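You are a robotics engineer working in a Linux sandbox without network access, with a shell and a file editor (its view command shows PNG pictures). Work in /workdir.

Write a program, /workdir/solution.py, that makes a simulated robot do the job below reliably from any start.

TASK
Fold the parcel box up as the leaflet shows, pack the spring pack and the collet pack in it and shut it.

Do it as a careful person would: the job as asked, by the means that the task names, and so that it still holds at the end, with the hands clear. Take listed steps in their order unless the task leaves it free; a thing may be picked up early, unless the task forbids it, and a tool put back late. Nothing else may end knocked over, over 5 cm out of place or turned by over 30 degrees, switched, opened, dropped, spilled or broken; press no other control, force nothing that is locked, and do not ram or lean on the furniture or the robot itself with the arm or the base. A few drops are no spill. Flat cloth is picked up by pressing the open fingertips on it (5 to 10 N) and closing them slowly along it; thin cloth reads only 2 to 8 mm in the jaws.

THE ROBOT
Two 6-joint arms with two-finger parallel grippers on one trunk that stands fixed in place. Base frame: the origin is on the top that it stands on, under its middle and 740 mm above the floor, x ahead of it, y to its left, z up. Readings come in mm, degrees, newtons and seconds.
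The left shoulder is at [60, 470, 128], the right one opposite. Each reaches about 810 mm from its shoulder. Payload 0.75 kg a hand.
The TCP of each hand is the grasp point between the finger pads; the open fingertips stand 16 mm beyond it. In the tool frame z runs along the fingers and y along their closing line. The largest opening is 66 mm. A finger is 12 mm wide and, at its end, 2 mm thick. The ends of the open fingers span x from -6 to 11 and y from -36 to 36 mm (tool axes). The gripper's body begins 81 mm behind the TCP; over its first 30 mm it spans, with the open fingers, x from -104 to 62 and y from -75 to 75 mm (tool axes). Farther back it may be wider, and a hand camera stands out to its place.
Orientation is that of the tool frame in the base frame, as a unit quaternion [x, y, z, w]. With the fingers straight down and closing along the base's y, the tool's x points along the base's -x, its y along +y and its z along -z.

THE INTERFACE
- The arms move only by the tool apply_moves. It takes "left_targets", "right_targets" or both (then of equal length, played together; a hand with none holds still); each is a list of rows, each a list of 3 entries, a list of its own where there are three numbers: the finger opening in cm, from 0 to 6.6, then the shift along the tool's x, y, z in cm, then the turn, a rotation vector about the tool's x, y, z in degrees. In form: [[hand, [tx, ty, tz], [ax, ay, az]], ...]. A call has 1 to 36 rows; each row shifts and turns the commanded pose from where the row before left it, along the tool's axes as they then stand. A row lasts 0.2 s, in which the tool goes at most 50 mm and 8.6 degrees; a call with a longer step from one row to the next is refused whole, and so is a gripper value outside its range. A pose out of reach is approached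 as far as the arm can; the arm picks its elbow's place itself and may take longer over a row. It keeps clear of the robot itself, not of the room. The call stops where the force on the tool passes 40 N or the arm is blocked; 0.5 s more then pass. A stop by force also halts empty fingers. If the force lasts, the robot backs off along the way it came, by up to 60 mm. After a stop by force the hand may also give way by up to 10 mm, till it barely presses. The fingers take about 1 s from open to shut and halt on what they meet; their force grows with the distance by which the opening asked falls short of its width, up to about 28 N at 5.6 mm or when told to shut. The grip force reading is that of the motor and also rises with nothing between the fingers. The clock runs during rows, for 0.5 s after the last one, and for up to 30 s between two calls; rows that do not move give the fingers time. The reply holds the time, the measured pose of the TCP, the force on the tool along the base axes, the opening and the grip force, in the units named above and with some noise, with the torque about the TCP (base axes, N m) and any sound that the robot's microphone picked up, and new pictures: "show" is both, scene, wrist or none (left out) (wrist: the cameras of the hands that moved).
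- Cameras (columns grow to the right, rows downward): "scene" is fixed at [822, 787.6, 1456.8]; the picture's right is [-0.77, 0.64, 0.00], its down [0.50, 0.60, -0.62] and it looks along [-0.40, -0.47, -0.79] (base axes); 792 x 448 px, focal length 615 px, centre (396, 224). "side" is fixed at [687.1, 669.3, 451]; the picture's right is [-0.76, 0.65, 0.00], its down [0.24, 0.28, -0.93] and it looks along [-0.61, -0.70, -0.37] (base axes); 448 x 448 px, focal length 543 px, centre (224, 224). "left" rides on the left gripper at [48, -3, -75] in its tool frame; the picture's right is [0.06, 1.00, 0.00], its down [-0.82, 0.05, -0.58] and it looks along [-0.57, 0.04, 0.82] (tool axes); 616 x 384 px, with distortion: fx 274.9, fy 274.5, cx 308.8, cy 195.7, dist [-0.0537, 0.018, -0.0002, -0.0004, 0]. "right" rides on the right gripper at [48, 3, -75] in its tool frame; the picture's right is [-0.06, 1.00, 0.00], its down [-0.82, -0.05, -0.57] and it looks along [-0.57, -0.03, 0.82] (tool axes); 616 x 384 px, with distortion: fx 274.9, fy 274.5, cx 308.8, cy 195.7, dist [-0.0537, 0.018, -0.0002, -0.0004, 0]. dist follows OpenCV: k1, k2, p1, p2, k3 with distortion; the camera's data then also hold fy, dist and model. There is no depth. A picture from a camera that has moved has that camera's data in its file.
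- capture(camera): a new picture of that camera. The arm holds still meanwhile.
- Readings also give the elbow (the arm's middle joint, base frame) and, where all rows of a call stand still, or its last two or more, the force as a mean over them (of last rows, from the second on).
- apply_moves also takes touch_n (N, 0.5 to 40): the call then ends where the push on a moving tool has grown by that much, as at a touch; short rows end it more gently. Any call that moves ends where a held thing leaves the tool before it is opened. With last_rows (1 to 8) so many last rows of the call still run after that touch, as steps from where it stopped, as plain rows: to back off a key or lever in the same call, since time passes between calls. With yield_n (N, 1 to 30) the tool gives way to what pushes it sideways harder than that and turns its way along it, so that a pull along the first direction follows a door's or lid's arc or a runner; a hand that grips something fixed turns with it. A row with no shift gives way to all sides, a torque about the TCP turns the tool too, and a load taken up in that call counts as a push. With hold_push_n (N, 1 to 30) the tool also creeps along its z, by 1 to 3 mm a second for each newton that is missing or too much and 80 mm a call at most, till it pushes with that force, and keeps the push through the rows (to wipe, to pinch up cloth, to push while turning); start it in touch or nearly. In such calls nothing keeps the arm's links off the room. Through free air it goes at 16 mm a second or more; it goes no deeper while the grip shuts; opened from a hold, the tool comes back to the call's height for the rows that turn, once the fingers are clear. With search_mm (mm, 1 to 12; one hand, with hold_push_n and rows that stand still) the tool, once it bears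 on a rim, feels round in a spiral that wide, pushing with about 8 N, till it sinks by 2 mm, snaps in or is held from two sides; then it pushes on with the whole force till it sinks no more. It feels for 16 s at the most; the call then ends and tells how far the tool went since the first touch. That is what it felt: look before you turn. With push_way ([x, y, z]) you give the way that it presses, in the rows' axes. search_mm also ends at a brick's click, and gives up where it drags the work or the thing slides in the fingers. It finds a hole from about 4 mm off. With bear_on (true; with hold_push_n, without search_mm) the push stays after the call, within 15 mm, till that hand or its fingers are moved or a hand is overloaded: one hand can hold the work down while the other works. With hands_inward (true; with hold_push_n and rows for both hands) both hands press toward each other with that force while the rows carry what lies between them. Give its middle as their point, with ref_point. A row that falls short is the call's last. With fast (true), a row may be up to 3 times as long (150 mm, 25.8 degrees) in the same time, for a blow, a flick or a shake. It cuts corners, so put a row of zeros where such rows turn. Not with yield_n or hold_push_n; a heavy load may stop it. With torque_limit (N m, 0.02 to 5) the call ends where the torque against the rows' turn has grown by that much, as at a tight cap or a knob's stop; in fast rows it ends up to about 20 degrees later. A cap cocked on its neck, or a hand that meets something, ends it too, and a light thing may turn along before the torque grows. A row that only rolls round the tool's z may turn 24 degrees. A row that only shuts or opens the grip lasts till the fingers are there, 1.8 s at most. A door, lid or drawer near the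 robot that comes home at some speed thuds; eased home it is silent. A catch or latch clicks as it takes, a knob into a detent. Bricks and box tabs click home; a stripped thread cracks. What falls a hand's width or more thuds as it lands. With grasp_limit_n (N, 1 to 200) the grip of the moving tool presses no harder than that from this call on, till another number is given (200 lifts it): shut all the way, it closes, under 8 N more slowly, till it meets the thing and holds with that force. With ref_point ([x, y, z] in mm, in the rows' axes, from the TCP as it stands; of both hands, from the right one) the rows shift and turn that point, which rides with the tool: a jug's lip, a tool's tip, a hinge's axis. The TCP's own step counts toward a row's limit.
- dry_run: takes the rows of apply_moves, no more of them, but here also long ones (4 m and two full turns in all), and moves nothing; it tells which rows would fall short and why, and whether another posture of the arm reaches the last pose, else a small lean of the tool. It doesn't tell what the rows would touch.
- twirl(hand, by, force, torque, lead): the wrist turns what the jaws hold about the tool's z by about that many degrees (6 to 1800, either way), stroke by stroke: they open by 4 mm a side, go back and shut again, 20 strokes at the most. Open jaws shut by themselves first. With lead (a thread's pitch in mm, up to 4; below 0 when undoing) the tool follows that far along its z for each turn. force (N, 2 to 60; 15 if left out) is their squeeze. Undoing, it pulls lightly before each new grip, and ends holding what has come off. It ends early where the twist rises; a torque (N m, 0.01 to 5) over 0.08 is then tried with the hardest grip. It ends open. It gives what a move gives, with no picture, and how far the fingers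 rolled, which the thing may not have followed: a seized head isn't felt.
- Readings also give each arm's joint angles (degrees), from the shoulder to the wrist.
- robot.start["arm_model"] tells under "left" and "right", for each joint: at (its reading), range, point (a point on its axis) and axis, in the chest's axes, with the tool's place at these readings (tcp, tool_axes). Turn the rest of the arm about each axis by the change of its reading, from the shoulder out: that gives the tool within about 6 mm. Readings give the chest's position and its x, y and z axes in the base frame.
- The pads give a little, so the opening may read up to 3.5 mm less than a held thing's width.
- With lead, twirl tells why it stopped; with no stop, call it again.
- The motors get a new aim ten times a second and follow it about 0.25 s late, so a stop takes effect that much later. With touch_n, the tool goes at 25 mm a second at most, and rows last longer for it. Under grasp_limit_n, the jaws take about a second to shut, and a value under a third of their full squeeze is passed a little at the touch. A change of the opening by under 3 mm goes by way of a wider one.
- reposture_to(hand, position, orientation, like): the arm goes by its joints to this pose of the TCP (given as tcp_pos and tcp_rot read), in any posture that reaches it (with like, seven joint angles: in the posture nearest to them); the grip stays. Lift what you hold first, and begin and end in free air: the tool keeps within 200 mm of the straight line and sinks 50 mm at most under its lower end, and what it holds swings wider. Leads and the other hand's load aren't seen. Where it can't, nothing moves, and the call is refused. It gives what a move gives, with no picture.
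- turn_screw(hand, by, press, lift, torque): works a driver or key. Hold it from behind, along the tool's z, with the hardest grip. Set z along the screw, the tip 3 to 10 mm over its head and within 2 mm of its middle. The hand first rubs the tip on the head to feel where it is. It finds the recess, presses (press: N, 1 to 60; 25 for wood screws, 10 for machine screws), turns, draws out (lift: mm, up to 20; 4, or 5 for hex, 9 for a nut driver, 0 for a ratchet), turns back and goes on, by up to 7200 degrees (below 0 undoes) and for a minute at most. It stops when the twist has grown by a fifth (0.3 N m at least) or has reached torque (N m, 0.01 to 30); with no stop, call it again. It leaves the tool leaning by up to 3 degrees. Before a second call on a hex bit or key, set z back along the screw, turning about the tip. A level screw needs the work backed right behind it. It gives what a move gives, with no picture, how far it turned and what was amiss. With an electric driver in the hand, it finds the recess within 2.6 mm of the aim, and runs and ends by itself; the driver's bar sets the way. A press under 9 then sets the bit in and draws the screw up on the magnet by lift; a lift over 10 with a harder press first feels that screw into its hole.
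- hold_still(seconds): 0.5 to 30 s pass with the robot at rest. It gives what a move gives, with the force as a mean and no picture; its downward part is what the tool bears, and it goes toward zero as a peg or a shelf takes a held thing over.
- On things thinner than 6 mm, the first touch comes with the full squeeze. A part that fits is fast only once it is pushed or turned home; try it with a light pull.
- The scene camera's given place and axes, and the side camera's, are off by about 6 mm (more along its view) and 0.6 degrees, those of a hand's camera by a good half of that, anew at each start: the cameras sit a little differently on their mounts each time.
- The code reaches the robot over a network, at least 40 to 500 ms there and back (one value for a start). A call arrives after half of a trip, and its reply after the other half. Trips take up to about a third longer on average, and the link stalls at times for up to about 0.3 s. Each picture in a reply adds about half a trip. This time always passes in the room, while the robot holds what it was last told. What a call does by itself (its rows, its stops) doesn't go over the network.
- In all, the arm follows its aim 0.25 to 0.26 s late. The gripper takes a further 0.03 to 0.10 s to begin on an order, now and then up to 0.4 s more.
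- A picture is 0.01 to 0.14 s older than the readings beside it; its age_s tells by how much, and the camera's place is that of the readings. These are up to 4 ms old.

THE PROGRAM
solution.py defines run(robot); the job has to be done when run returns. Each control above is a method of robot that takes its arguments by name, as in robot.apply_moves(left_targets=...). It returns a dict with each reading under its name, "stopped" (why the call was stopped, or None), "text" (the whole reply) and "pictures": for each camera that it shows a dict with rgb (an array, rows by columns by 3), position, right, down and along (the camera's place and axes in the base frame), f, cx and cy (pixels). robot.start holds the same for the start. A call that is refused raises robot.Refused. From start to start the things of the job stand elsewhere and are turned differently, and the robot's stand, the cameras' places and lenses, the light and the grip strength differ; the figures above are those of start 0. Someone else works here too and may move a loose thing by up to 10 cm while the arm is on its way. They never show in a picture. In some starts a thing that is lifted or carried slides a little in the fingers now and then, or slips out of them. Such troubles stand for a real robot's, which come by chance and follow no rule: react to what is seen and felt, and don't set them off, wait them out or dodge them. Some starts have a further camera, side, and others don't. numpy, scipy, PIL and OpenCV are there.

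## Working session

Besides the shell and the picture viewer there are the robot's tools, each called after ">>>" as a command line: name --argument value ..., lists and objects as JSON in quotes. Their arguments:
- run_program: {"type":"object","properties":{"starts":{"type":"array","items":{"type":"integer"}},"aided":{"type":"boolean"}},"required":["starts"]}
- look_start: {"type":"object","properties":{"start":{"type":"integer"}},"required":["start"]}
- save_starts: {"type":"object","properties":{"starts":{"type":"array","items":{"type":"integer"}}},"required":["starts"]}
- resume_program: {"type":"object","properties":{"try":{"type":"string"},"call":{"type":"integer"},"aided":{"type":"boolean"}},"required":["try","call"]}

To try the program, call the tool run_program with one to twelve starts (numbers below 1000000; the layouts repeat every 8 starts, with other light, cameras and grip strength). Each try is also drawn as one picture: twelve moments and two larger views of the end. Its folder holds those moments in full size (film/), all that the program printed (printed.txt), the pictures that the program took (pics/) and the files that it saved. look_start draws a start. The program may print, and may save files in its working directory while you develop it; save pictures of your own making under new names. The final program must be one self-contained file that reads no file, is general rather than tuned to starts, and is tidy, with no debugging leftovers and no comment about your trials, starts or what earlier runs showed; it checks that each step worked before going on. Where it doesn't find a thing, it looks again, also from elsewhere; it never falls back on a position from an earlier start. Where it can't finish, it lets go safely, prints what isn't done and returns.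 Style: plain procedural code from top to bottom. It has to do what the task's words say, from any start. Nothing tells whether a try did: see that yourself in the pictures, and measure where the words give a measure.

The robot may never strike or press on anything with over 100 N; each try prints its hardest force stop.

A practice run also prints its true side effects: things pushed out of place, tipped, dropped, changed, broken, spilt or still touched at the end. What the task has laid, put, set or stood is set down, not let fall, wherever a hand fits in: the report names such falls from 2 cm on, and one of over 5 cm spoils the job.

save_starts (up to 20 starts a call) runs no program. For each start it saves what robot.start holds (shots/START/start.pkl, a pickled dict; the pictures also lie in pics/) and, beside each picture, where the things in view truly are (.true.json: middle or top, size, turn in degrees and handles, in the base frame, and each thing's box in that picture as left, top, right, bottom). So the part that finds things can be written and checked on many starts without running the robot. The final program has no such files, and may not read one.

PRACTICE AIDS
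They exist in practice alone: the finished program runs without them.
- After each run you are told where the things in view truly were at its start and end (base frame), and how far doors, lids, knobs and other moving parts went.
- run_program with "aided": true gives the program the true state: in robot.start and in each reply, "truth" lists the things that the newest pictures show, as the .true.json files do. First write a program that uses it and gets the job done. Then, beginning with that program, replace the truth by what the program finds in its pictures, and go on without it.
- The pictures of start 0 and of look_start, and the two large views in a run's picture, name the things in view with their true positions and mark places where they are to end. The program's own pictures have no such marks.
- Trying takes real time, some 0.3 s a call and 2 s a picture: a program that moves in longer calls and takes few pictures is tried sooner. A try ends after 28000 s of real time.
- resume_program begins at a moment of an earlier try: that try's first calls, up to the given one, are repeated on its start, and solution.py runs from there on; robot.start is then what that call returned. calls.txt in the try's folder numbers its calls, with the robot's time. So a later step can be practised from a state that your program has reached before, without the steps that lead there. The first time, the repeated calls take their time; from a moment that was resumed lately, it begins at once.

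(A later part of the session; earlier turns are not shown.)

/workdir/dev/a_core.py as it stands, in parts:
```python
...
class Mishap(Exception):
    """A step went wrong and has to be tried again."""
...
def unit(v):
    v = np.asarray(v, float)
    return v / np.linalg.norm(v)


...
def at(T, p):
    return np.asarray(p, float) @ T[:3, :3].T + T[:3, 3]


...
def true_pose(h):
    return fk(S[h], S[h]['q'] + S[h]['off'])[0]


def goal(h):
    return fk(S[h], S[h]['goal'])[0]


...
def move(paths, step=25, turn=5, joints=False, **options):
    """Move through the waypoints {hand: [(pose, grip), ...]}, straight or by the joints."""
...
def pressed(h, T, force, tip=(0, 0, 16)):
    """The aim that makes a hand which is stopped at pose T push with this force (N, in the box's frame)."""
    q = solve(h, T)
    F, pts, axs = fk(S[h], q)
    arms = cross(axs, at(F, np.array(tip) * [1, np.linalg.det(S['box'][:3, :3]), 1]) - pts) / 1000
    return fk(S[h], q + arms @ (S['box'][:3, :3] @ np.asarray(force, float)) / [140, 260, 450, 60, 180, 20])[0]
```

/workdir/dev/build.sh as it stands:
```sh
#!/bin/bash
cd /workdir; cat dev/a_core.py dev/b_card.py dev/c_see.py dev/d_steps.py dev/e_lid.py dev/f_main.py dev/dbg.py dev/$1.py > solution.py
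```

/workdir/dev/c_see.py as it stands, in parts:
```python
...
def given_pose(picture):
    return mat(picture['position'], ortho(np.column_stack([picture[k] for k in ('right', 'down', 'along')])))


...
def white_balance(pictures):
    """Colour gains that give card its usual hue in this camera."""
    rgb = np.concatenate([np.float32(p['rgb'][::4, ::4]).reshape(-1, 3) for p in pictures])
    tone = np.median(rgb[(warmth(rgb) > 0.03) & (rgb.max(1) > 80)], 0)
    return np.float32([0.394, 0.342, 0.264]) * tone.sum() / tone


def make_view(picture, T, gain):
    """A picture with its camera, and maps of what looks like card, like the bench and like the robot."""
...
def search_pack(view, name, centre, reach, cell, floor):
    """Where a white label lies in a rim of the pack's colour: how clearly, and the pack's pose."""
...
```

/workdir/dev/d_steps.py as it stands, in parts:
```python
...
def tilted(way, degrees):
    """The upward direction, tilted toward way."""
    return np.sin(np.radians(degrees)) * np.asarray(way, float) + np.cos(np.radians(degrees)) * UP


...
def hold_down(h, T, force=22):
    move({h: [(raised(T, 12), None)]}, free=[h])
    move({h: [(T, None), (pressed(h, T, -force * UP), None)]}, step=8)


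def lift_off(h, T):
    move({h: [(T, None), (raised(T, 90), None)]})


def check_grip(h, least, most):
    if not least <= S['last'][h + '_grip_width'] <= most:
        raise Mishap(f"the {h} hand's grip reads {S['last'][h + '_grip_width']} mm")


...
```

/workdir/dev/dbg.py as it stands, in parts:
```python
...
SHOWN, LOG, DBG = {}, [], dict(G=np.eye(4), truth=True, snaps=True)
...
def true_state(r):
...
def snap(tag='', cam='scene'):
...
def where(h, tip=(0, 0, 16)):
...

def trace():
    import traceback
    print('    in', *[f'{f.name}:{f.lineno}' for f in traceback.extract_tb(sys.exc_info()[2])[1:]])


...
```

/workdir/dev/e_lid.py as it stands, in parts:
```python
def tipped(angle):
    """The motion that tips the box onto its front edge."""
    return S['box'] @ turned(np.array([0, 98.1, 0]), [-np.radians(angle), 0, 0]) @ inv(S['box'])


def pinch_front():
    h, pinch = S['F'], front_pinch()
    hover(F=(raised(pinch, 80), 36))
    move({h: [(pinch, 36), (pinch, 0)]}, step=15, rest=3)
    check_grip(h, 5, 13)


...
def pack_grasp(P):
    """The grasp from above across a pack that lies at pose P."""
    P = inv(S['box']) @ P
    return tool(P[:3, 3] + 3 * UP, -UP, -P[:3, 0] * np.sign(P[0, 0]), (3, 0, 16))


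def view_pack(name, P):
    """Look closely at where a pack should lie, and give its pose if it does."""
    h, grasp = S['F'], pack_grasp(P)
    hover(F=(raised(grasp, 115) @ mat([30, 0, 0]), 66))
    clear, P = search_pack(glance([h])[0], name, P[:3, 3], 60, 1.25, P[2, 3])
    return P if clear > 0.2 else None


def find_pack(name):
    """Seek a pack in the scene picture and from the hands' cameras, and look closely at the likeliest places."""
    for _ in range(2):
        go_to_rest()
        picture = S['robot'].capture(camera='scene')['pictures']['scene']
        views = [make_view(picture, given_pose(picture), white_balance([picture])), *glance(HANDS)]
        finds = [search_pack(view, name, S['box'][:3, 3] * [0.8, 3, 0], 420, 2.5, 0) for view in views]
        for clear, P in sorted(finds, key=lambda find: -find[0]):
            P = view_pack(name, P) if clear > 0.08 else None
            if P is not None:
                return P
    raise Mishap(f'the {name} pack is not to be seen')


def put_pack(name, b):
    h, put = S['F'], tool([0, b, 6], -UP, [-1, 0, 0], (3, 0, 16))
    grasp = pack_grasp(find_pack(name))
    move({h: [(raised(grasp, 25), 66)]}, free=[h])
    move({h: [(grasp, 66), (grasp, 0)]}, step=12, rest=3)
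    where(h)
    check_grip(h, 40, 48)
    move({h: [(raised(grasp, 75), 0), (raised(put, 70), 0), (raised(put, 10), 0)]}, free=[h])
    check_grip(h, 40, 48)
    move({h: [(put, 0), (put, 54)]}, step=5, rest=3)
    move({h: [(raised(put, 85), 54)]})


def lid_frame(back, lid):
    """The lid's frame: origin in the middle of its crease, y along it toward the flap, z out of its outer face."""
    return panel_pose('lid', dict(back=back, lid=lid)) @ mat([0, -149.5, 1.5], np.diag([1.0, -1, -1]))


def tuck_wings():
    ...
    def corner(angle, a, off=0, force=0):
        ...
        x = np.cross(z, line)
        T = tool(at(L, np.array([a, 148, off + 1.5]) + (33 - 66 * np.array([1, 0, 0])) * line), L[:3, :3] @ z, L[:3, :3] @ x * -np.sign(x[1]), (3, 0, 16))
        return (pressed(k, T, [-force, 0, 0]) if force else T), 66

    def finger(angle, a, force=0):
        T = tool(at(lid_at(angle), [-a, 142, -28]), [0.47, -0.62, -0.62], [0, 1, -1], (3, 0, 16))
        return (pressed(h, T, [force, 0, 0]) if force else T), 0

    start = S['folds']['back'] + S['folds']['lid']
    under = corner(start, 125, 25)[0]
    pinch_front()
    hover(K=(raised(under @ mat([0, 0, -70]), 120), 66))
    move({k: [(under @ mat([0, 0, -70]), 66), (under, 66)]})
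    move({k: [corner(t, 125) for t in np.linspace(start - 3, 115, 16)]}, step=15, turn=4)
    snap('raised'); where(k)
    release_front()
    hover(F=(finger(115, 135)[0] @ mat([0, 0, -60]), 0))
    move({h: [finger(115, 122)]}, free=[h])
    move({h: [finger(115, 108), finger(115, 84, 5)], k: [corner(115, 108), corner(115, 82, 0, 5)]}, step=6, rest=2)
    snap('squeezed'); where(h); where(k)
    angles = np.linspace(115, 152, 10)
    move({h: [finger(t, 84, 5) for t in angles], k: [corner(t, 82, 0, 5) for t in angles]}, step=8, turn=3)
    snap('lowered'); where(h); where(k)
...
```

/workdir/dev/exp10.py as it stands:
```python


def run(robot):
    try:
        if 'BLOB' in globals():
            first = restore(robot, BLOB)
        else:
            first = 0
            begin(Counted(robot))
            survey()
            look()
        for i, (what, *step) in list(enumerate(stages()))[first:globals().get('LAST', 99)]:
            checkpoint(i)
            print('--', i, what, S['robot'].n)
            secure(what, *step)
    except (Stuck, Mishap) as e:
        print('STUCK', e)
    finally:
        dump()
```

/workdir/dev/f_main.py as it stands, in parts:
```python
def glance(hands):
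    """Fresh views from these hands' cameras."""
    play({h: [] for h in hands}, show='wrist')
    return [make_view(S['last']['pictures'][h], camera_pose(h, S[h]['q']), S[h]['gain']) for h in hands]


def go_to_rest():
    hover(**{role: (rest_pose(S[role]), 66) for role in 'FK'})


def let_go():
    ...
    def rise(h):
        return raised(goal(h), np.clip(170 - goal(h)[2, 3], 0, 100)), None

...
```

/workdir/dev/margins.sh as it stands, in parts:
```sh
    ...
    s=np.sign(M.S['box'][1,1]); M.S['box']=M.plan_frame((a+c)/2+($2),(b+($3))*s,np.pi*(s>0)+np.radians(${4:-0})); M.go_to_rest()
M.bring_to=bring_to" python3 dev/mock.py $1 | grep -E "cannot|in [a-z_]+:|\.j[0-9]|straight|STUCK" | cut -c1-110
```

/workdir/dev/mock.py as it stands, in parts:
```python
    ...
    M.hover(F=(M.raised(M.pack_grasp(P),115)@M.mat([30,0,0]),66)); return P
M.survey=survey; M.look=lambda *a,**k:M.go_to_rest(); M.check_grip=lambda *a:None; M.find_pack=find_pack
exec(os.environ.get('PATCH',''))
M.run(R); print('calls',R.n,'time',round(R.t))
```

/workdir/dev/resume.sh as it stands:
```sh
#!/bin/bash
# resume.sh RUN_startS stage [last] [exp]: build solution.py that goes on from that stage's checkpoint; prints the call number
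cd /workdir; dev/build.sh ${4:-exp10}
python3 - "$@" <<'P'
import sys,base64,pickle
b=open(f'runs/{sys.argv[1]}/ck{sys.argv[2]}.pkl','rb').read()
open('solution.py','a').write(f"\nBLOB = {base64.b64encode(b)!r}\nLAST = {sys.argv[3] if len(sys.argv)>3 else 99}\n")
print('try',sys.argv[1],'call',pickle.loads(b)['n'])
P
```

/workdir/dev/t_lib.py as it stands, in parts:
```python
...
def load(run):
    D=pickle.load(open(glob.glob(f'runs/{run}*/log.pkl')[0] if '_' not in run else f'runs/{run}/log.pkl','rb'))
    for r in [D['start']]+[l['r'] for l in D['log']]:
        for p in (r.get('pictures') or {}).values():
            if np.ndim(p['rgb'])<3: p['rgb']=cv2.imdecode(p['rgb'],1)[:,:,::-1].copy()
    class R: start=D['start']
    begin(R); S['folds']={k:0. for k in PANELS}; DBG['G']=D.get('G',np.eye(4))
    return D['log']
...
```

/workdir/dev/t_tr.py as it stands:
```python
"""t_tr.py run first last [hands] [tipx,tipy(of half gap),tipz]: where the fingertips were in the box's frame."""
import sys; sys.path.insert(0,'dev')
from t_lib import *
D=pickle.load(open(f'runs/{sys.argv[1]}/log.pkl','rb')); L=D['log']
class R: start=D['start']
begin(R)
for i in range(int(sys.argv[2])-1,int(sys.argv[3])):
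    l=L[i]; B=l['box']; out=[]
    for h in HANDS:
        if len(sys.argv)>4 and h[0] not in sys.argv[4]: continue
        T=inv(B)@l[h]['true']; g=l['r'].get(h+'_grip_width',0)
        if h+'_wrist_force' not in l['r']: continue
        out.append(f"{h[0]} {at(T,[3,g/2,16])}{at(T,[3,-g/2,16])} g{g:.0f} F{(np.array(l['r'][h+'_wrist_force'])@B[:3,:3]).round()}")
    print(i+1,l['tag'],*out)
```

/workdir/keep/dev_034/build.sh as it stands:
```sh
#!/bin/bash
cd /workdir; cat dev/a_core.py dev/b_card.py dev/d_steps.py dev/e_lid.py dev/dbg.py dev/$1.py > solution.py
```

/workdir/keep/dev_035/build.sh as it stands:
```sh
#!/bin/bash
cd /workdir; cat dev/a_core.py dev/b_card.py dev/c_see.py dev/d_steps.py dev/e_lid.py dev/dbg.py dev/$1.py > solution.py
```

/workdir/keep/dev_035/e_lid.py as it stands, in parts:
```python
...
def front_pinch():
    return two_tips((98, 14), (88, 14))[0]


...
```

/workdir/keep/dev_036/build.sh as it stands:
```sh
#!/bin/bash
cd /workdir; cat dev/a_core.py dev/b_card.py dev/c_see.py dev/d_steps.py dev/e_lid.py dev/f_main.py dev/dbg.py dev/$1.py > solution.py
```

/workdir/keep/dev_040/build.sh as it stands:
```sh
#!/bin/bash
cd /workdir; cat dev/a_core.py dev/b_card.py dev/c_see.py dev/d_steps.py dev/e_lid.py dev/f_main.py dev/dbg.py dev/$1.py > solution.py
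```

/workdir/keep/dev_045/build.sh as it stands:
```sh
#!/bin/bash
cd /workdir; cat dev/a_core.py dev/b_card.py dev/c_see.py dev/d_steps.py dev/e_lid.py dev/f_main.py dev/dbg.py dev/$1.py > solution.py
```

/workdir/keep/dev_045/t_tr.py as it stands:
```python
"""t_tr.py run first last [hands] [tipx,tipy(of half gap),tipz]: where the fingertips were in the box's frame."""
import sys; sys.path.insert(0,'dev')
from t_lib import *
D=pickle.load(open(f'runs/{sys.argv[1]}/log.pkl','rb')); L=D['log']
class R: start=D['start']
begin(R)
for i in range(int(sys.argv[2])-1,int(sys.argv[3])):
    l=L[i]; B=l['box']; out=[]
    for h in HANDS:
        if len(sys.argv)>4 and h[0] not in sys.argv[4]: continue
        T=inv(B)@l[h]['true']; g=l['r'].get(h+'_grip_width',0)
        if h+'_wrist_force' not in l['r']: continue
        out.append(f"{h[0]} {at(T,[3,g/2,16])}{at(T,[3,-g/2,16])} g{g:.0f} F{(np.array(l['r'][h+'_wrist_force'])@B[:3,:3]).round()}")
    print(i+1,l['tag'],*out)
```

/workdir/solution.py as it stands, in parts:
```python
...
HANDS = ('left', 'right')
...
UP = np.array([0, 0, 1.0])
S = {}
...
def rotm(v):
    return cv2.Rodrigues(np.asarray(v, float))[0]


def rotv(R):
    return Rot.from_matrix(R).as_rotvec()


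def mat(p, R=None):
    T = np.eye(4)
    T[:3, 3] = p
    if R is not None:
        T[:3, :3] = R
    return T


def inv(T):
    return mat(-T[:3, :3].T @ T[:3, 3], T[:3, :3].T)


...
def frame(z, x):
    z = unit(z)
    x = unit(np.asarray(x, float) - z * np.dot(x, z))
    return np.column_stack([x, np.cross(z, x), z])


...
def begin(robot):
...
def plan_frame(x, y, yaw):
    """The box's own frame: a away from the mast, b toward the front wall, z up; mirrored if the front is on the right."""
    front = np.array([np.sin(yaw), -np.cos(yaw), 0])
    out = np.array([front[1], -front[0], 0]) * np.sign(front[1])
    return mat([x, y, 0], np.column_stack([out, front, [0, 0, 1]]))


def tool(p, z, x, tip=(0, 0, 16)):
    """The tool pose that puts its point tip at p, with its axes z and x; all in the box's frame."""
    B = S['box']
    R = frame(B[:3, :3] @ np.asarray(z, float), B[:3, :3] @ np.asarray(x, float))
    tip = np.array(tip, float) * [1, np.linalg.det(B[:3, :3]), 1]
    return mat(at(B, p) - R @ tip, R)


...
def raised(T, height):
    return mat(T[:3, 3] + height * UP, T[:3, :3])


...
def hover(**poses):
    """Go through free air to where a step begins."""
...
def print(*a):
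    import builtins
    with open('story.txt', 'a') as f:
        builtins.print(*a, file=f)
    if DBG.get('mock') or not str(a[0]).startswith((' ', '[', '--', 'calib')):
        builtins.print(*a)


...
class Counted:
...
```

```bash
cd /workdir; cat > dev/exp15.py <<'E'


def run(robot):
    begin(Counted(robot))
    PK={0:((79,306,-155),(217,252,161)),1:((13,286,165),(231,302,-177)),2:((42,240,-176),(198,307,-153)),3:((67,313,-155),(200,322,-144)),4:((49,296,148),(267,272,178)),5:((4,331,149),(189,345,-164)),6:((-2,275,139),(223,327,151)),7:((270,-292,-15),(34,-340,22))}
    h='left'; S['F'],S['K']=HANDS; S['box']=plan_frame(226,66,np.pi)
    hover(F=(tool([-130,200,140],-UP,[-1,0,0]),66))
    first=True
    for x,y,a in [(79,306,-155),(67,313,-155),(4,331,149),(34,340,-22),(49,296,148),(60,360,0),(60,380,0),(189,345,-164),(150,400,45),(-40,380,-45),(-60,300,0)]:
        out=[]
        for flip in (1,-1):
          for ly,lx in [(0,0),(20,0),(-20,0),(0,12),(0,25),(20,12),(-20,12)]:
            P=mat([x,y,0],rotm([0,0,np.radians(a)]))
            if P[0,0]<0: P=P@mat([0,0,0],rotm([0,0,np.pi]))
            z=-UP+np.tan(np.radians(ly))*P[:3,0]+np.tan(np.radians(lx))*P[:3,1]
            R=frame(z,-flip*P[:3,0]); G=mat(P[:3,3]+3*UP-R@[3,0,16],R)
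            rows=[];cur=S[h]['cmd']
            for T in (raised(G,110),G):
                D=inv(cur)@T; cur=T; rows.append([6.6,(D[:3,3]/10).tolist(),np.degrees(rotv(D[:3,:3])).tolist()])
            try:
                r=robot.dry_run(left_targets=rows); t=r['text']
            except robot.Refused as e:
                t='REF '+str(e); r={}
            if first or (x,ly,lx,flip)==(34,0,0,1): print(' ',{k:v for k,v in r.items() if k!='pictures'}); first=False
            m=re.findall(r'row (\d)[^;]*?(body|reach|limit|joint)[^;]*; short by ([\d.]+)',t)
            out.append(f"{ly},{lx}:"+('ok' if 'short' not in t else '/'.join(f'{a}{b[0]}{float(c):.0f}' for a,b,c in m) or t[:60]))
          if x==79 or flip==1: print(' ',x,y,a,flip,*out[-7:])
          if x!=79: break
E
dev/build.sh exp15; sed -n 1028,1031p solution.py; python3 dev/t_tr.py 050_start31 143 149 r
```

```text
    h, put = S['F'], tool([0, b, 6], -UP, [-1, 0, 0], (3, 0, 16))
    grasp = pack_grasp(find_pack(name))
    move({h: [(raised(grasp, 25), 66)]}, free=[h])
    move({h: [(grasp, 66), (grasp, 0)]}, step=12, rest=3)
143  r [-229.4  243.1  117.5][-207.2  305.5  117.4] g66 F[-0. -4.  1.]
144  r [-224.4  240.5   94. ][-201.3  302.5   93.6] g66 F[-1.  2.  4.]
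145  r [-224.3  240.7   93.6][-201.2  302.7   93.2] g66 F[-1.  2.  4.]
146  r [-224.   241.2   92.7][-201.1  303.3   92.4] g66 F[-0.  1.  3.]
147  r [-223.9  241.4   92.4][-201.   303.5   92.1] g66 F[1. 1. 4.]
148  r [-223.9  241.4   91.9][-200.9  303.5   91.6] g66 F[1. 2. 3.]
149  r [-223.8  241.6   91.5][-200.9  303.7   91.4] g66 F[-1.  1.  3.]
```

>>> run_program --starts '[2]'

```text
start 2: the program ran to its end; ended at 8 s after 85 calls; force stops 0; side effects: none; picture: runs/051_start2/film.png
truly, at the start (base frame, mm): parcel box middle [190.0, -6.0, 2.0], turned 177.0 degrees; spring pack middle [42.0, 240.0, 9.0], turned -176.0 degrees; parcel box inside top [190.0, -8.0, 3.0], turned 177.0 degrees; collet pack middle [198.0, 307.0, 9.0], turned -153.0 degrees; parcel box left lid wing middle [284.0, -257.0, 2.0], turned to 0.0 degrees (shut 90.0, open 0.0); parcel box lid flap middle [170.0, -360.0, 2.0], turned to 0.0 degrees (shut 90.0, open 0.0); parcel box inner wall middle [201.0, 176.0, 2.0], turned to -0.0 degrees (shut 90.0, open 0.0); parcel box lid middle [176.0, -247.0, 2.0], turned to 0.0 degrees (shut 90.0, open 0.0); parcel box wall top middle [199.0, 147.0, 2.0], turned to -0.0 degrees (shut 90.0, open 0.0); parcel box left front ear middle [315.0, 110.0, 2.0], turned to -0.0 degrees (shut 90.0, open 0.0); parcel box front wall middle [197.0, 117.0, 2.0], turned to -0.0 degrees (shut 90.0, open 0.0); parcel box left back ear middle [301.0, -135.0, 2.0], turned to 0.0 degrees (shut 90.0, open 0.0); parcel box right front ear middle [79.0, 123.0, 2.0], turned to -0.0 degrees (shut 90.0, open 0.0); parcel box right lid wing middle [68.0, -244.0, 2.0], turned to 0.0 degrees (shut 90.0, open 0.0)
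truly, at the end (base frame, mm): parcel box middle [190.0, -6.0, 2.0], turned 177.0 degrees; spring pack middle [42.0, 240.0, 9.0], turned -176.0 degrees; parcel box inside top [190.0, -8.0, 3.0], turned 177.0 degrees; collet pack middle [198.0, 307.0, 9.0], turned -153.0 degrees; parcel box inner wall middle [201.0, 176.0, 2.0], turned to -0.0 degrees (shut 90.0, open 0.0); parcel box right front ear middle [79.0, 123.0, 2.0], turned to -0.0 degrees (shut 90.0, open 0.0); parcel box wall top middle [199.0, 147.0, 2.0], turned to -0.0 degrees (shut 90.0, open 0.0); parcel box front wall middle [197.0, 117.0, 2.0], turned to -0.0 degrees (shut 90.0, open 0.0); parcel box left front ear middle [315.0, 110.0, 2.0], turned to -0.0 degrees (shut 90.0, open 0.0); parcel box right side middle [72.0, 1.0, 2.0], turned to 0.0 degrees (shut 90.0, open 0.0); parcel box left lid wing middle [284.0, -257.0, 2.0], turned to 0.0 degrees (shut 90.0, open 0.0); parcel box lid flap middle [170.0, -360.0, 2.0], turned to 0.0 degrees (shut 90.0, open 0.0); parcel box lid middle [176.0, -247.0, 2.0], turned to 0.0 degrees (shut 90.0, open 0.0); parcel box left side middle [308.0, -13.0, 2.0], turned to 0.0 degrees (shut 90.0, open 0.0); parcel box left back ear middle [301.0, -135.0, 2.0], turned to 0.0 degrees (shut 90.0, open 0.0); parcel box right back ear middle [65.0, -121.0, 2.0], turned to 0.0 degrees (shut 90.0, open 0.0)
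truly, parts that move: parcel box left lid wing turns from 90 (shut) to 0 (open) degrees: 0 at the start, 0 to 0 on the way, 0 at the end; parcel box lid flap turns from 90 (shut) to 0 (open) degrees: 0 at the start, 0 to 0 on the way, 0 at the end; parcel box inner wall turns from 90 (shut) to 0 (open) degrees: -0 at the start, -0 to -0 on the way, -0 at the end; parcel box lid turns from 90 (shut) to 0 (open) degrees: 0 at the start, 0 to 0 on the way, 0 at the end; parcel box wall top turns from 90 (shut) to 0 (open) degrees: -0 at the start, -0 to -0 on the way, -0 at the end; parcel box left front ear turns from 90 (shut) to 0 (open) degrees: -0 at the start, -0 to -0 on the way, -0 at the end; parcel box front wall turns from 90 (shut) to 0 (open) degrees: -0 at the start, -0 to -0 on the way, -0 at the end; parcel box left back ear turns from 90 (shut) to 0 (open) degrees: 0 at the start, 0 to 0 on the way, 0 at the end
```

```bash
cd /workdir; cut -c1-600 runs/051_start2/story.txt
```

```text
  {'stopped': None, 'text': "left hand would fall short: row 2 (row 2: the arm would meet the robot's body; short by 35.0 mm and 0.0 degrees; no clear posture reaches the last pose from here; it does with the tool turned by [5.0, 14.0, 0.0] degrees about the base axes)", 'left hand would fall short': "row 2 (row 2: the arm would meet the robot's body; short by 35.0 mm and 0.0 degrees; no clear posture reaches the last pose from here; it does with the tool turned by [5.0, 14.0, 0.0] degrees about the base axes)"}
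  79 306 -155 1 0,0:2b35 20,0:2b20 -20,0:2b44 0,12:ok 0,25:ok 20,12:ok -20,12:ok
  79 306 -155 -1 0,0:2b32 20,0:ok -20,0:2b35 0,12:ok 0,25:ok 20,12:ok -20,12:ok
  67 313 -155 1 0,0:2b58 20,0:2b50 -20,0:2b67 0,12:ok 0,25:ok 20,12:ok -20,12:2b33
  4 331 149 1 0,0:2b89 20,0:2b90 -20,0:2b87 0,12:2b81 0,25:ok 20,12:2b83 -20,12:2b78
  {'stopped': None, 'text': "left hand would fall short: row 2 (row 2: the arm would meet the robot's body; short by 89.0 mm and 0.0 degrees; no clear posture reaches the last pose from here)", 'left hand would fall short': "row 2 (row 2: the arm would meet the robot's body; short by 89.0 mm and 0.0 degrees; no clear posture reaches the last pose from here)"}
  34 340 -22 1 0,0:2b89 20,0:2b92 -20,0:2b90 0,12:2b81 0,25:2b75 20,12:2b84 -20,12:2b84
  49 296 148 1 0,0:ok 20,0:2b46 -20,0:ok 0,12:ok 0,25:ok 20,12:ok -20,12:ok
  60 360 0 1 0,0:2b89 20,0:2b90 -20,0:2b90 0,12:2b83 0,25:2b75 20,12:2b84 -20,12:2b84
  60 380 0 1 0,0:1b4 20,0:1b8 -20,0:1b8 0,12:2b105 0,25:2b96 20,12:2b109 -20,12:2b110
  189 345 -164 1 0,0:2b17 20,0:2b41 -20,0:ok 0,12:ok 0,25:ok 20,12:ok -20,12:ok
  150 400 45 1 0,0:2b84 20,0:2b86 -20,0:2b86 0,12:2b76 0,25:2b70 20,12:2b79 -20,12:2b78
  -40 380 -45 1 0,0:2b96 20,0:2b99 -20,0:2b98 0,12:2b90 0,25:2b82 20,12:2b92 -20,12:2b90
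  -60 300 0 1 0,0:ok 20,0:ok -20,0:ok 0,12:ok 0,25:ok 20,12:ok -20,12:ok
```

```bash
cd /workdir
python3 - <<'E'
import re
p='dev/e_lid.py'; s=open(p).read()
a=s.index('def view_pack'); b=s.index('def lid_frame')
s=s[:a]+'''def view_pack(name, P):
    """Look closely at where a pack should lie, and give its pose if it does."""
    h, grasp = S['F'], pack_grasp(P)
    hover(F=(raised(grasp, 115) @ mat([30, 0, 0]), 66))
    clear, P = search_pack(glance([h])[0], name, P[:3, 3], 60, 1.25, P[2, 3])
    packed(name, clear, P)  # DEBUG
    return P if clear > 0.2 else None


def find_pack(name):
    """Seek a pack in the scene picture and from the hands' cameras, and look closely at the likeliest places."""
    for _ in range(2):
        go_to_rest()
        picture = S['robot'].capture(camera='scene')['pictures']['scene']
        views = [make_view(picture, given_pose(picture), white_balance([picture])), *glance(HANDS)]
        finds = [search_pack(view, name, S['box'][:3, 3] * [0.8, 3, 0], 420, 2.5, 0) for view in views]
        for clear, P in sorted(finds, key=lambda find: -find[0]):
            P = view_pack(name, P) if clear > 0.08 else None
            if P is not None:
                return P
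    raise Mishap(f'the {name} pack is not to be seen')


def draw_out(P):
    """Where a pack lies once two fingertips have drawn it away from the arm's own base, which leaves no room to grasp it."""
    h, B = S['F'], inv(S['box'])
    way = at(B, P[:3, 3]) - at(B, S[h]['pt'][0] * [1, 1, 0])
    distance, way = np.linalg.norm(way), unit(way * [1, 1, 0])

    def press(travel):
        return tool(at(B, P[:3, 3]) + (np.clip(140 - distance, 0, 15) + travel) * way + 18 * UP, -tilted(way, 25), -way, (-2, 0, 16))

    hover(F=(raised(press(0), 95), 30))
    hold_down(h, press(0), 9)
    move({h: [(pressed(h, press(228 - distance), -9 * UP), 30)]}, step=10, rest=2)
    lift_off(h, true_pose(h))
    return mat(S['box'][:3, :3] @ way * (225 - distance)) @ P


def put_pack(name, b):
    h, put = S['F'], tool([0, b, 6], -UP, [-1, 0, 0], (3, 0, 16))
    P = find_pack(name)
    if np.linalg.norm((P[:3, 3] - S[h]['pt'][0])[:2]) < 200:
        P = view_pack(name, draw_out(P))
        if P is None:
            raise Mishap(f'the {name} pack is not where it was drawn to')
    grasp = pack_grasp(P)
    move({h: [(raised(grasp, 25), 66)]}, free=[h])
    move({h: [(grasp, 66), (grasp, 0)]}, step=12, rest=3)
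    where(h)
    check_grip(h, 40, 48)
    move({h: [(raised(grasp, 68), 0), (raised(put, 65), 0), (raised(put, 10), 0)]}, free=[h])
    check_grip(h, 40, 48)
    move({h: [(put, 0), (put, 54)]}, step=5, rest=3)
    move({h: [(raised(put, 85), 54)]})
    view_pack(name, mat(at(S['box'], [0, b, 3]), frame(UP, S['box'][:3, 0])))


'''+s[b:]
old=s[s.index("    start = S['folds']['back'] + S['folds']['lid']\n    under"):s.index("    snap('raised')")]
new='''    under, pinch = corner(30, 125, 25)[0], front_pinch()
    tip = np.clip((34 - S['folds']['back'] - S['folds']['lid']) / 2, 0, 12)
    pinch_front()
    hover(K=(raised(under @ mat([0, 0, -70]), 120), 66))
    move({h: [(tipped(tip) @ pinch, 0)]}, turn=3)
    move({k: [(under @ mat([0, 0, -70]), 66), (under, 66)]})
    snap('under'); where(k)
    move({h: [(pinch, 0)], k: [corner(30, 125)]}, step=8, turn=3)
    move({k: [corner(t, 125) for t in np.linspace(35, 115, 15)]}, step=15, turn=4)
'''
s=s.replace(old,new)
open(p,'w').write(s)
p='dev/f_main.py'; s=open(p).read()
s=s.replace("return raised(goal(h), np.clip(170 - goal(h)[2, 3], 0, 100)), None","return raised(goal(h), np.clip(160 - at(goal(h), HULL)[:, 2].min(), 0, 150)), None")
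open(p,'w').write(s)
p='dev/a_core.py'; s=open(p).read()
s=s.replace("S = {}\n","HULL = [(0, 0, 16), (62, 0, -81), (-110, 0, -92), (0, 75, -81), (0, -75, -81)]\nS = {}\n",1)
open(p,'w').write(s)
p='dev/dbg.py'; s=open(p).read()
s=s.replace('''def trace():''','''def packed(name, clear, P):
    t = true_state(S['last'])[2].get(name + ' pack') if not DBG.get('mock') else None
    LOG[-1].update(tag='pack ' + name)
    print(f'  [{len(LOG)}] {name} clear {clear:.2f}', P if P is None else P[:3, 3], P if P is None else round(np.degrees(np.arctan2(P[1, 0], P[0, 0]))), t and (at(DBG['G'], t['centre']), t.get('turn', t.get('yaw')), t.get('tilt')))


def trace():''')
open(p,'w').write(s)
p='dev/exp10.py'; s=open(p).read()
s=s.replace("if 'BLOB' in globals():","if 'BLOB' in globals() and robot.start['t'] > 1:")
open(p,'w').write(s)
p='dev/mock.py'; s=open(p).read()
s=s.replace("M.survey=survey;","def view_pack(name,P):\n    M.hover(F=(M.raised(M.pack_grasp(P),115)@M.mat([30,0,0]),66)); return P\nM.view_pack=view_pack; M.survey=survey;")
s=s.replace("exec(os.environ","""_st=M.stages
if os.environ.get('FROM'):
    _sec=M.secure; _n=[0]
    def sec(*a):
        _n[0]+=1; M.play=play if _n[0]>int(os.environ['FROM']) else quick; _sec(*a)
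    def quick(tracks,**o):
        for h,t in tracks.items():
            if t: M.S[h]['goal'],M.S[h]['grip']=t[-1]; M.S[h]['q']=t[-1][0]
    M.secure=sec
exec(os.environ""")
open(p,'w').write(s)
E
python3 -c "
import json;d=json.load(open('/workdir/shots/2/pics/000_scene.true.json'));print([t for t in (d if isinstance(d,list) else d['things']) if 'pack' in t['name']])"
dev/build.sh exp10; for l in 7 5 0; do FROM=13 python3 dev/mock.py $l | grep -v '^ ' | tail -n +14| cut -c1-170; done
```

```text
[{'name': 'spring pack', 'centre': [42.0, 240.0, 9.0], 'size': [110.0, 45.0, 18.0], 'yaw': -176.0, 'tilt': 0, 'foot_top_z': [0.0, 18.0], 'box': [373, 143, 419, 177]}, {'name': 'collet pack', 'centre': [198.0, 307.0, 9.0], 'size': [75.0, 45.0, 18.0], 'yaw': -153.0, 'tilt': 0, 'foot_top_z': [0.0, 18.0], 'box': [445, 164, 479, 187]}]
-- 13 spring 0
-- 14 collet 0
-- 15 wings 0
26 tuck_wings:1093 l.fing-flap=1
30 tuck_wings:1098 l.rail-leaflet=17
37 tuck_wings:1108 l.rail-leaflet=19 l.wrist-leaflet=21
-- 16 shut 0
46 tuck_flap:1136 r.rail-lid=7 r.rail-flap=7 r.cam-flap=7
47 tuck_flap:1138 r.rail-lid=7 r.rail-flap=7 r.cam-flap=7
calls 48 time 133
-- 13 spring 0
5 draw_out:1039 l.rail-behind=9
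6 draw_out:1040 l.rail-behind=-20 l.big-behind=-4 l.fing-behind=12
7 lift_off:637 l.rail-behind=-20 l.big-behind=-4 l.fing-behind=12
-- 14 collet 0
-- 15 wings 0
32 tuck_wings:1093 r.fing-flap=-0
-- 16 shut 0
52 tuck_flap:1136 l.rail-lid=7 l.rail-flap=7 l.cam-flap=7
53 tuck_flap:1138 l.rail-lid=7 l.rail-flap=7 l.cam-flap=7
calls 54 time 146
-- 13 spring 0
-- 14 collet 0
-- 15 wings 0
26 tuck_wings:1093 r.fing-flap=-0
-- 16 shut 0
46 tuck_flap:1136 l.rail-lid=7 l.rail-flap=7 l.cam-flap=7
47 tuck_flap:1138 l.rail-lid=7 l.rail-flap=7 l.cam-flap=7
calls 48 time 133
```

```bash
cd /workdir; python3 - <<'E'
p='dev/e_lid.py'; s=open(p).read()
old=s[s.index("    h, B = S['F'], inv(S['box'])\n"):s.index("def put_pack")]
new='''    h, B = S['F'], inv(S['box'])
    centre = at(B, P[:3, 3])
    radius = centre - at(B, S[h]['pt'][0] * [1, 1, 0])
    distance = np.linalg.norm(radius)
    way = unit([max(radius[0], 0.25 * distance), radius[1], 0])
    travel = (225 - distance) * distance / (way @ radius)

    def press(along):
        return tool(centre + np.clip(140 / distance - 1, 0, 0.12) * radius + along * way + 18 * UP, -tilted(way, 25), -way, (-2, 0, 16))

    hover(F=(raised(press(0), 95), 30))
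    hold_down(h, press(0), 9)
    move({h: [(pressed(h, press(travel + 3), -9 * UP), 30)]}, step=10, rest=2)
    lift_off(h, press(travel))
    return mat(S['box'][:3, :3] @ way * travel) @ P


'''
s=s.replace(old,new).replace("raised(under @ mat([0, 0, -70]), 120)","raised(under @ mat([0, 0, -70]), 165)")
open(p,'w').write(s)
E
dev/build.sh exp10; for l in 7 5 3; do FROM=13 python3 dev/mock.py $l | grep -v '^ ' | tail -n +14| cut -c1-170; done; dev/resume.sh 050_start31 14
```

```text
-- 13 spring 0
-- 14 collet 0
-- 15 wings 0
30 tuck_wings:1101 l.rail-leaflet=17
37 tuck_wings:1111 l.rail-leaflet=19 l.wrist-leaflet=21
-- 16 shut 0
46 tuck_flap:1139 r.rail-lid=7 r.rail-flap=7 r.cam-flap=7
47 tuck_flap:1141 r.rail-lid=7 r.rail-flap=7 r.cam-flap=7
calls 48 time 131
-- 13 spring 0
-- 14 collet 0
-- 15 wings 0
-- 16 shut 0
52 tuck_flap:1139 l.rail-lid=7 l.rail-flap=7 l.cam-flap=7
53 tuck_flap:1141 l.rail-lid=7 l.rail-flap=7 l.cam-flap=7
calls 54 time 144
-- 13 spring 0
-- 14 collet 0
-- 15 wings 0
-- 16 shut 0
46 tuck_flap:1139 l.rail-lid=7 l.rail-flap=7 l.cam-flap=7
47 tuck_flap:1141 l.rail-lid=7 l.rail-flap=7 l.cam-flap=7
calls 48 time 136
try 050_start31 call 328
```

>>> resume_program --try "050_start31" --call 328 --aided true

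```text
start 31: the program ran to its end; ended at 944 s after 55 calls; force stops 0; side effects: none; picture: runs/052_start31/film.png
truly, at the start (base frame, mm): parcel box middle [158.0, 7.0, 2.0], turned -3.0 degrees; spring pack middle [270.0, -292.0, 9.0], turned -15.0 degrees; parcel box inside top [158.0, 8.0, 3.0], turned -3.0 degrees; collet pack middle [34.0, -340.0, 9.0], turned 22.0 degrees; parcel box lid flap middle [174.0, 361.0, 2.0], turned to 0.0 degrees (shut 90.0, open 0.0); parcel box right lid wing middle [276.0, 246.0, 2.0], turned to 0.0 degrees (shut 90.0, open 0.0); parcel box inner wall middle [150.0, -176.0, 2.0], turned to -0.0 degrees (shut 90.0, open 0.0); parcel box right front ear middle [270.0, -121.0, 2.0], turned to -0.0 degrees (shut 90.0, open 0.0); parcel box lid middle [168.0, 248.0, 2.0], turned to 0.0 degrees (shut 90.0, open 0.0); parcel box wall top middle [151.0, -146.0, 2.0], turned to -0.0 degrees (shut 90.0, open 0.0); parcel box front wall middle [152.0, -117.0, 2.0], turned to -0.0 degrees (shut 90.0, open 0.0); parcel box right back ear middle [281.0, 124.0, 2.0], turned to 0.0 degrees (shut 90.0, open 0.0)
truly, at the end (base frame, mm): parcel box middle [233.0, -76.0, 2.0], turned -5.0 degrees; spring pack middle [238.0, -42.0, 12.0], turned -5.0 degrees; parcel box inside top [234.0, -74.0, 3.0], turned -5.0 degrees; collet pack middle [230.0, -110.0, 12.0], turned -6.0 degrees; parcel box wall top middle [225.0, -169.0, 55.0], turned to 85.8 degrees (shut 90.0, open 0.0); parcel box front wall middle [225.0, -172.0, 28.0], turned to 89.5 degrees (shut 90.0, open 0.0); parcel box inner wall middle [225.0, -165.0, 29.0], turned to 93.4 degrees (shut 90.0, open 0.0); parcel box back wall middle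 [242.0, 20.0, 28.0], turned to 90.5 degrees (shut 90.0, open 0.0); parcel box right front ear middle [287.0, -174.0, 28.0], turned to 89.6 degrees (shut 90.0, open 0.0); parcel box lid flap middle [226.0, -162.0, 27.0], turned to 89.1 degrees (shut 90.0, open 0.0); parcel box right back ear middle [304.0, 12.0, 28.0], turned to 90.0 degrees (shut 90.0, open 0.0); parcel box left front ear middle [163.0, -163.0, 28.0], turned to 89.6 degrees (shut 90.0, open 0.0); parcel box left back ear middle [180.0, 23.0, 28.0], turned to 90.0 degrees (shut 90.0, open 0.0); parcel box lid middle [234.0, -71.0, 52.0], turned to 91.2 degrees (shut 90.0, open 0.0); parcel box right lid wing middle [321.0, -82.0, 31.0], turned to 88.0 degrees (shut 90.0, open 0.0); parcel box right side middle [325.0, -84.0, 28.0], turned to 89.4 degrees (shut 90.0, open 0.0)
truly, parts that move: parcel box lid flap turns from 90 (shut) to 0 (open) degrees: 0 at the start, -9.9 to 126.2 on the way, 89.1 at the end; parcel box right lid wing turns from 90 (shut) to 0 (open) degrees: 0 at the start, 0 to 107.8 on the way, 88 at the end; parcel box inner wall turns from 90 (shut) to 0 (open) degrees: -0 at the start, -1.4 to 108.5 on the way, 93.4 at the end; parcel box right front ear turns from 90 (shut) to 0 (open) degrees: -0 at the start, -0 to 143.3 on the way, 89.6 at the end; parcel box lid turns from 90 (shut) to 0 (open) degrees: 0 at the start, -2.1 to 91.2 on the way, 91.2 at the end; parcel box wall top turns from 90 (shut) to 0 (open) degrees: -0 at the start, -0 to 97.3 on the way, 85.8 at the end; parcel box front wall turns from 90 (shut) to 0 (open) degrees: -0 at the start, -0 to 93.4 on the way, 89.5 at the end; parcel box right back ear turns from 90 (shut) to 0 (open) degrees: 0 at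 the start, 0 to 127.9 on the way, 90 at the end
```

```bash
cd /workdir; cut -c1-220 runs/052_start31/story.txt
```

```text
-- 14 collet 328
  [4] collet clear 0.69 [  31.3 -337.9    0. ] 23 (array([  30.9, -337.4,    9. ]), 22.0, 0)
  [11] collet clear 0.58 [  55.2 -239.5    0. ] 23 (array([  55. , -239.4,    9. ]), 22.0, 0)
      r at[-169.5  172.1    2.6] off[ 0.7 -1.  -0.4] F[ 0.3 -0.6  6.2] g44.4
  [18] collet clear 1.25 [227.6 -98.8   3. ] 0 (array([227.1, -97.5,  12. ]), 0.0, 0)
[20] t=862 look [228.4 -64.6] err[ 1.   0.1 -0.3] moved[0. 0. 0.] back:25/25 lid:-1/-1 | back=25 e++=90 e+-=82 e-+=90 e--=82 flap=60 front=90 inner=94 top=85 w+=54 w-=55
-- 15 wings 349
  [26] under [-0.1  1.1 -0.3] tilt3 s+=89 s-=89
      l at[  92.2 -284.    80.1] off[ 0.3  0.1 -0.1] F[-5.6 -1.4  4. ] g65.7
  [29] raised [ 1.3 -0.6  0. ]  e+-=90 lid=24
      l at[ 96.1 -23.8 184.9] off[ 1.  -1.2 -0.1] F[ -9.8 -11.3  -4.2] g65.8
  [35] squeezed [-6.1  9.3  3.7]  back=90 e--=90 flap=54 lid=20 w+=91 w-=109
      r at[-84.1 -15.6 172.3] off[-7.4 -1.2 -1.4] F[-6.7 -6.  -0.3] g0.0
      l at[ 53.6 -23.6 188.2] off[12.5 -4.8  2.2] F[14.8  9.5  1.7] g65.8
  [37] lowered [-6.   4.3  7.6] tilt2 lid=59 w-=114
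      r at[-82.7  41.3  96.5] off[-4.4 -0.2 -2.3] F[-5.4  2.4  1.1] g0.0
      l at[ 53.   43.8 123.2] off[13.9 -3.4  8.6] F[ -4.1 -14.7   2.3] g65.8
[41] t=915 look [231.7 -71.1] err[ 0.1  1.3 -0.3] moved[4.3 5.4 5.9] back:89/90 lid:61/59 | w+=87 w-=87
-- 16 shut 370
  [46] flap [-0.6  1.4 -0.3]  flap=121 lid=71
      r at[-32.8  64.9 106.5] off[ 1.8  3.6 -1.6] F[2.1 1.4 3.1] g26.5
      l at[-28.6 -97.7  46.3] off[ 4.9 -2.8  0.3] F[ -0.4 -10.2   0.4] g50.1
  [48] lid82 [-0.7  2.8 -0.6]  flap=126 lid=80
      r at[-33.8  69.3  73.5] off[-0.2  0.3 -0. ] F[-0.4  1.9  4.6] g26.1
  [51] home [-1.1  3.3 -0.5]  flap=89 lid=91
      r at[-33.4  88.6  43.2] off[ 1.  -3.1  3.3] F[ 0.3 -1.7  6.7] g51.1
[54] t=944 look [232.6 -74. ] err[ 2.   0.6 -0.5] moved[-0.8  3.5 -0.5] back:92/90 lid:86/91 |
```

View /workdir/runs/052_start31/film.png

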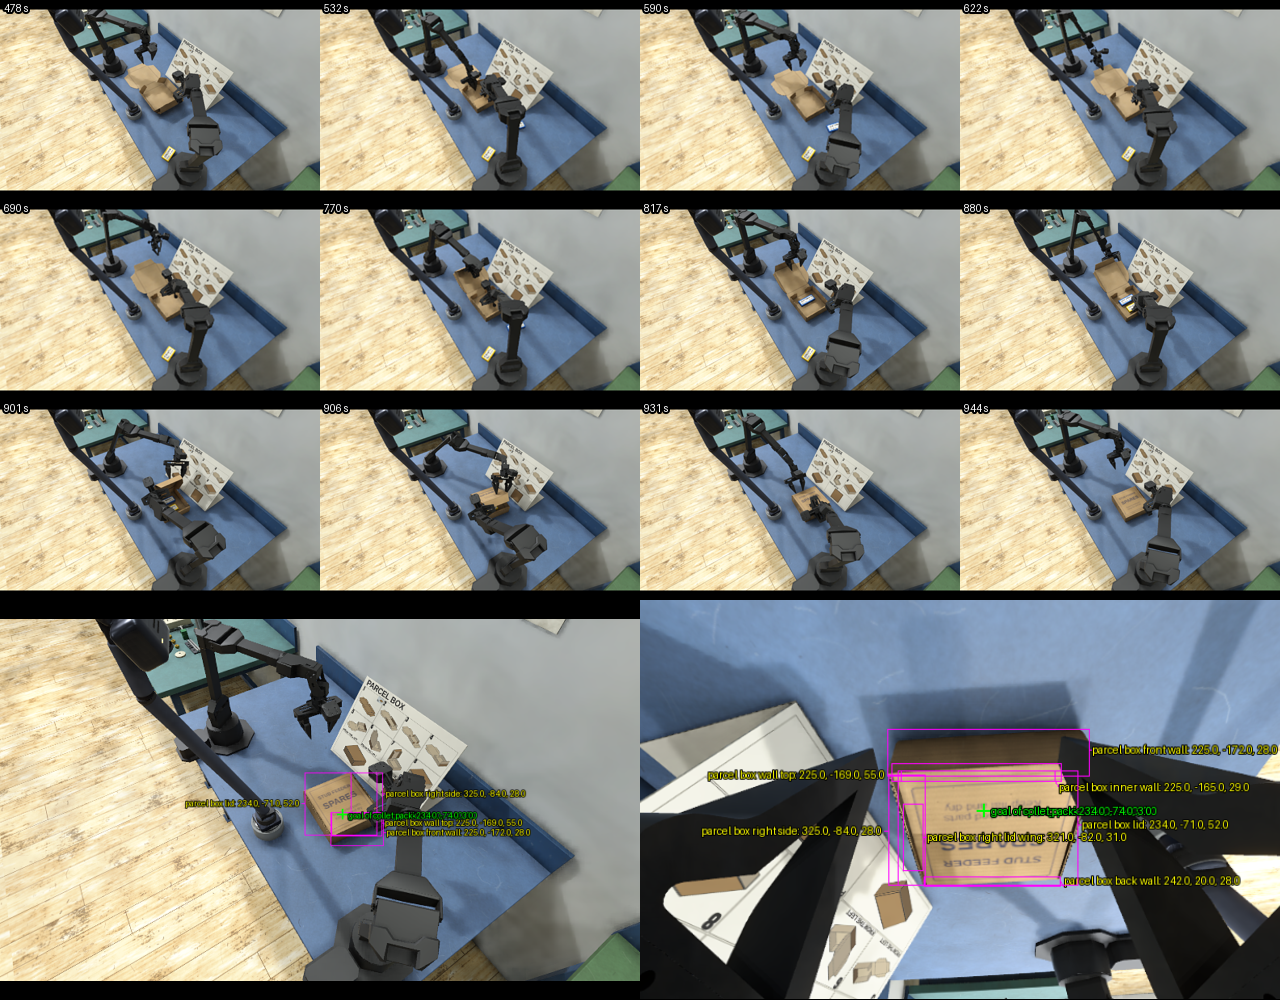

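```bash
cd /workdir; cp -r dev keep/dev_052; dev/build.sh exp10
```

```text
(no output)
```

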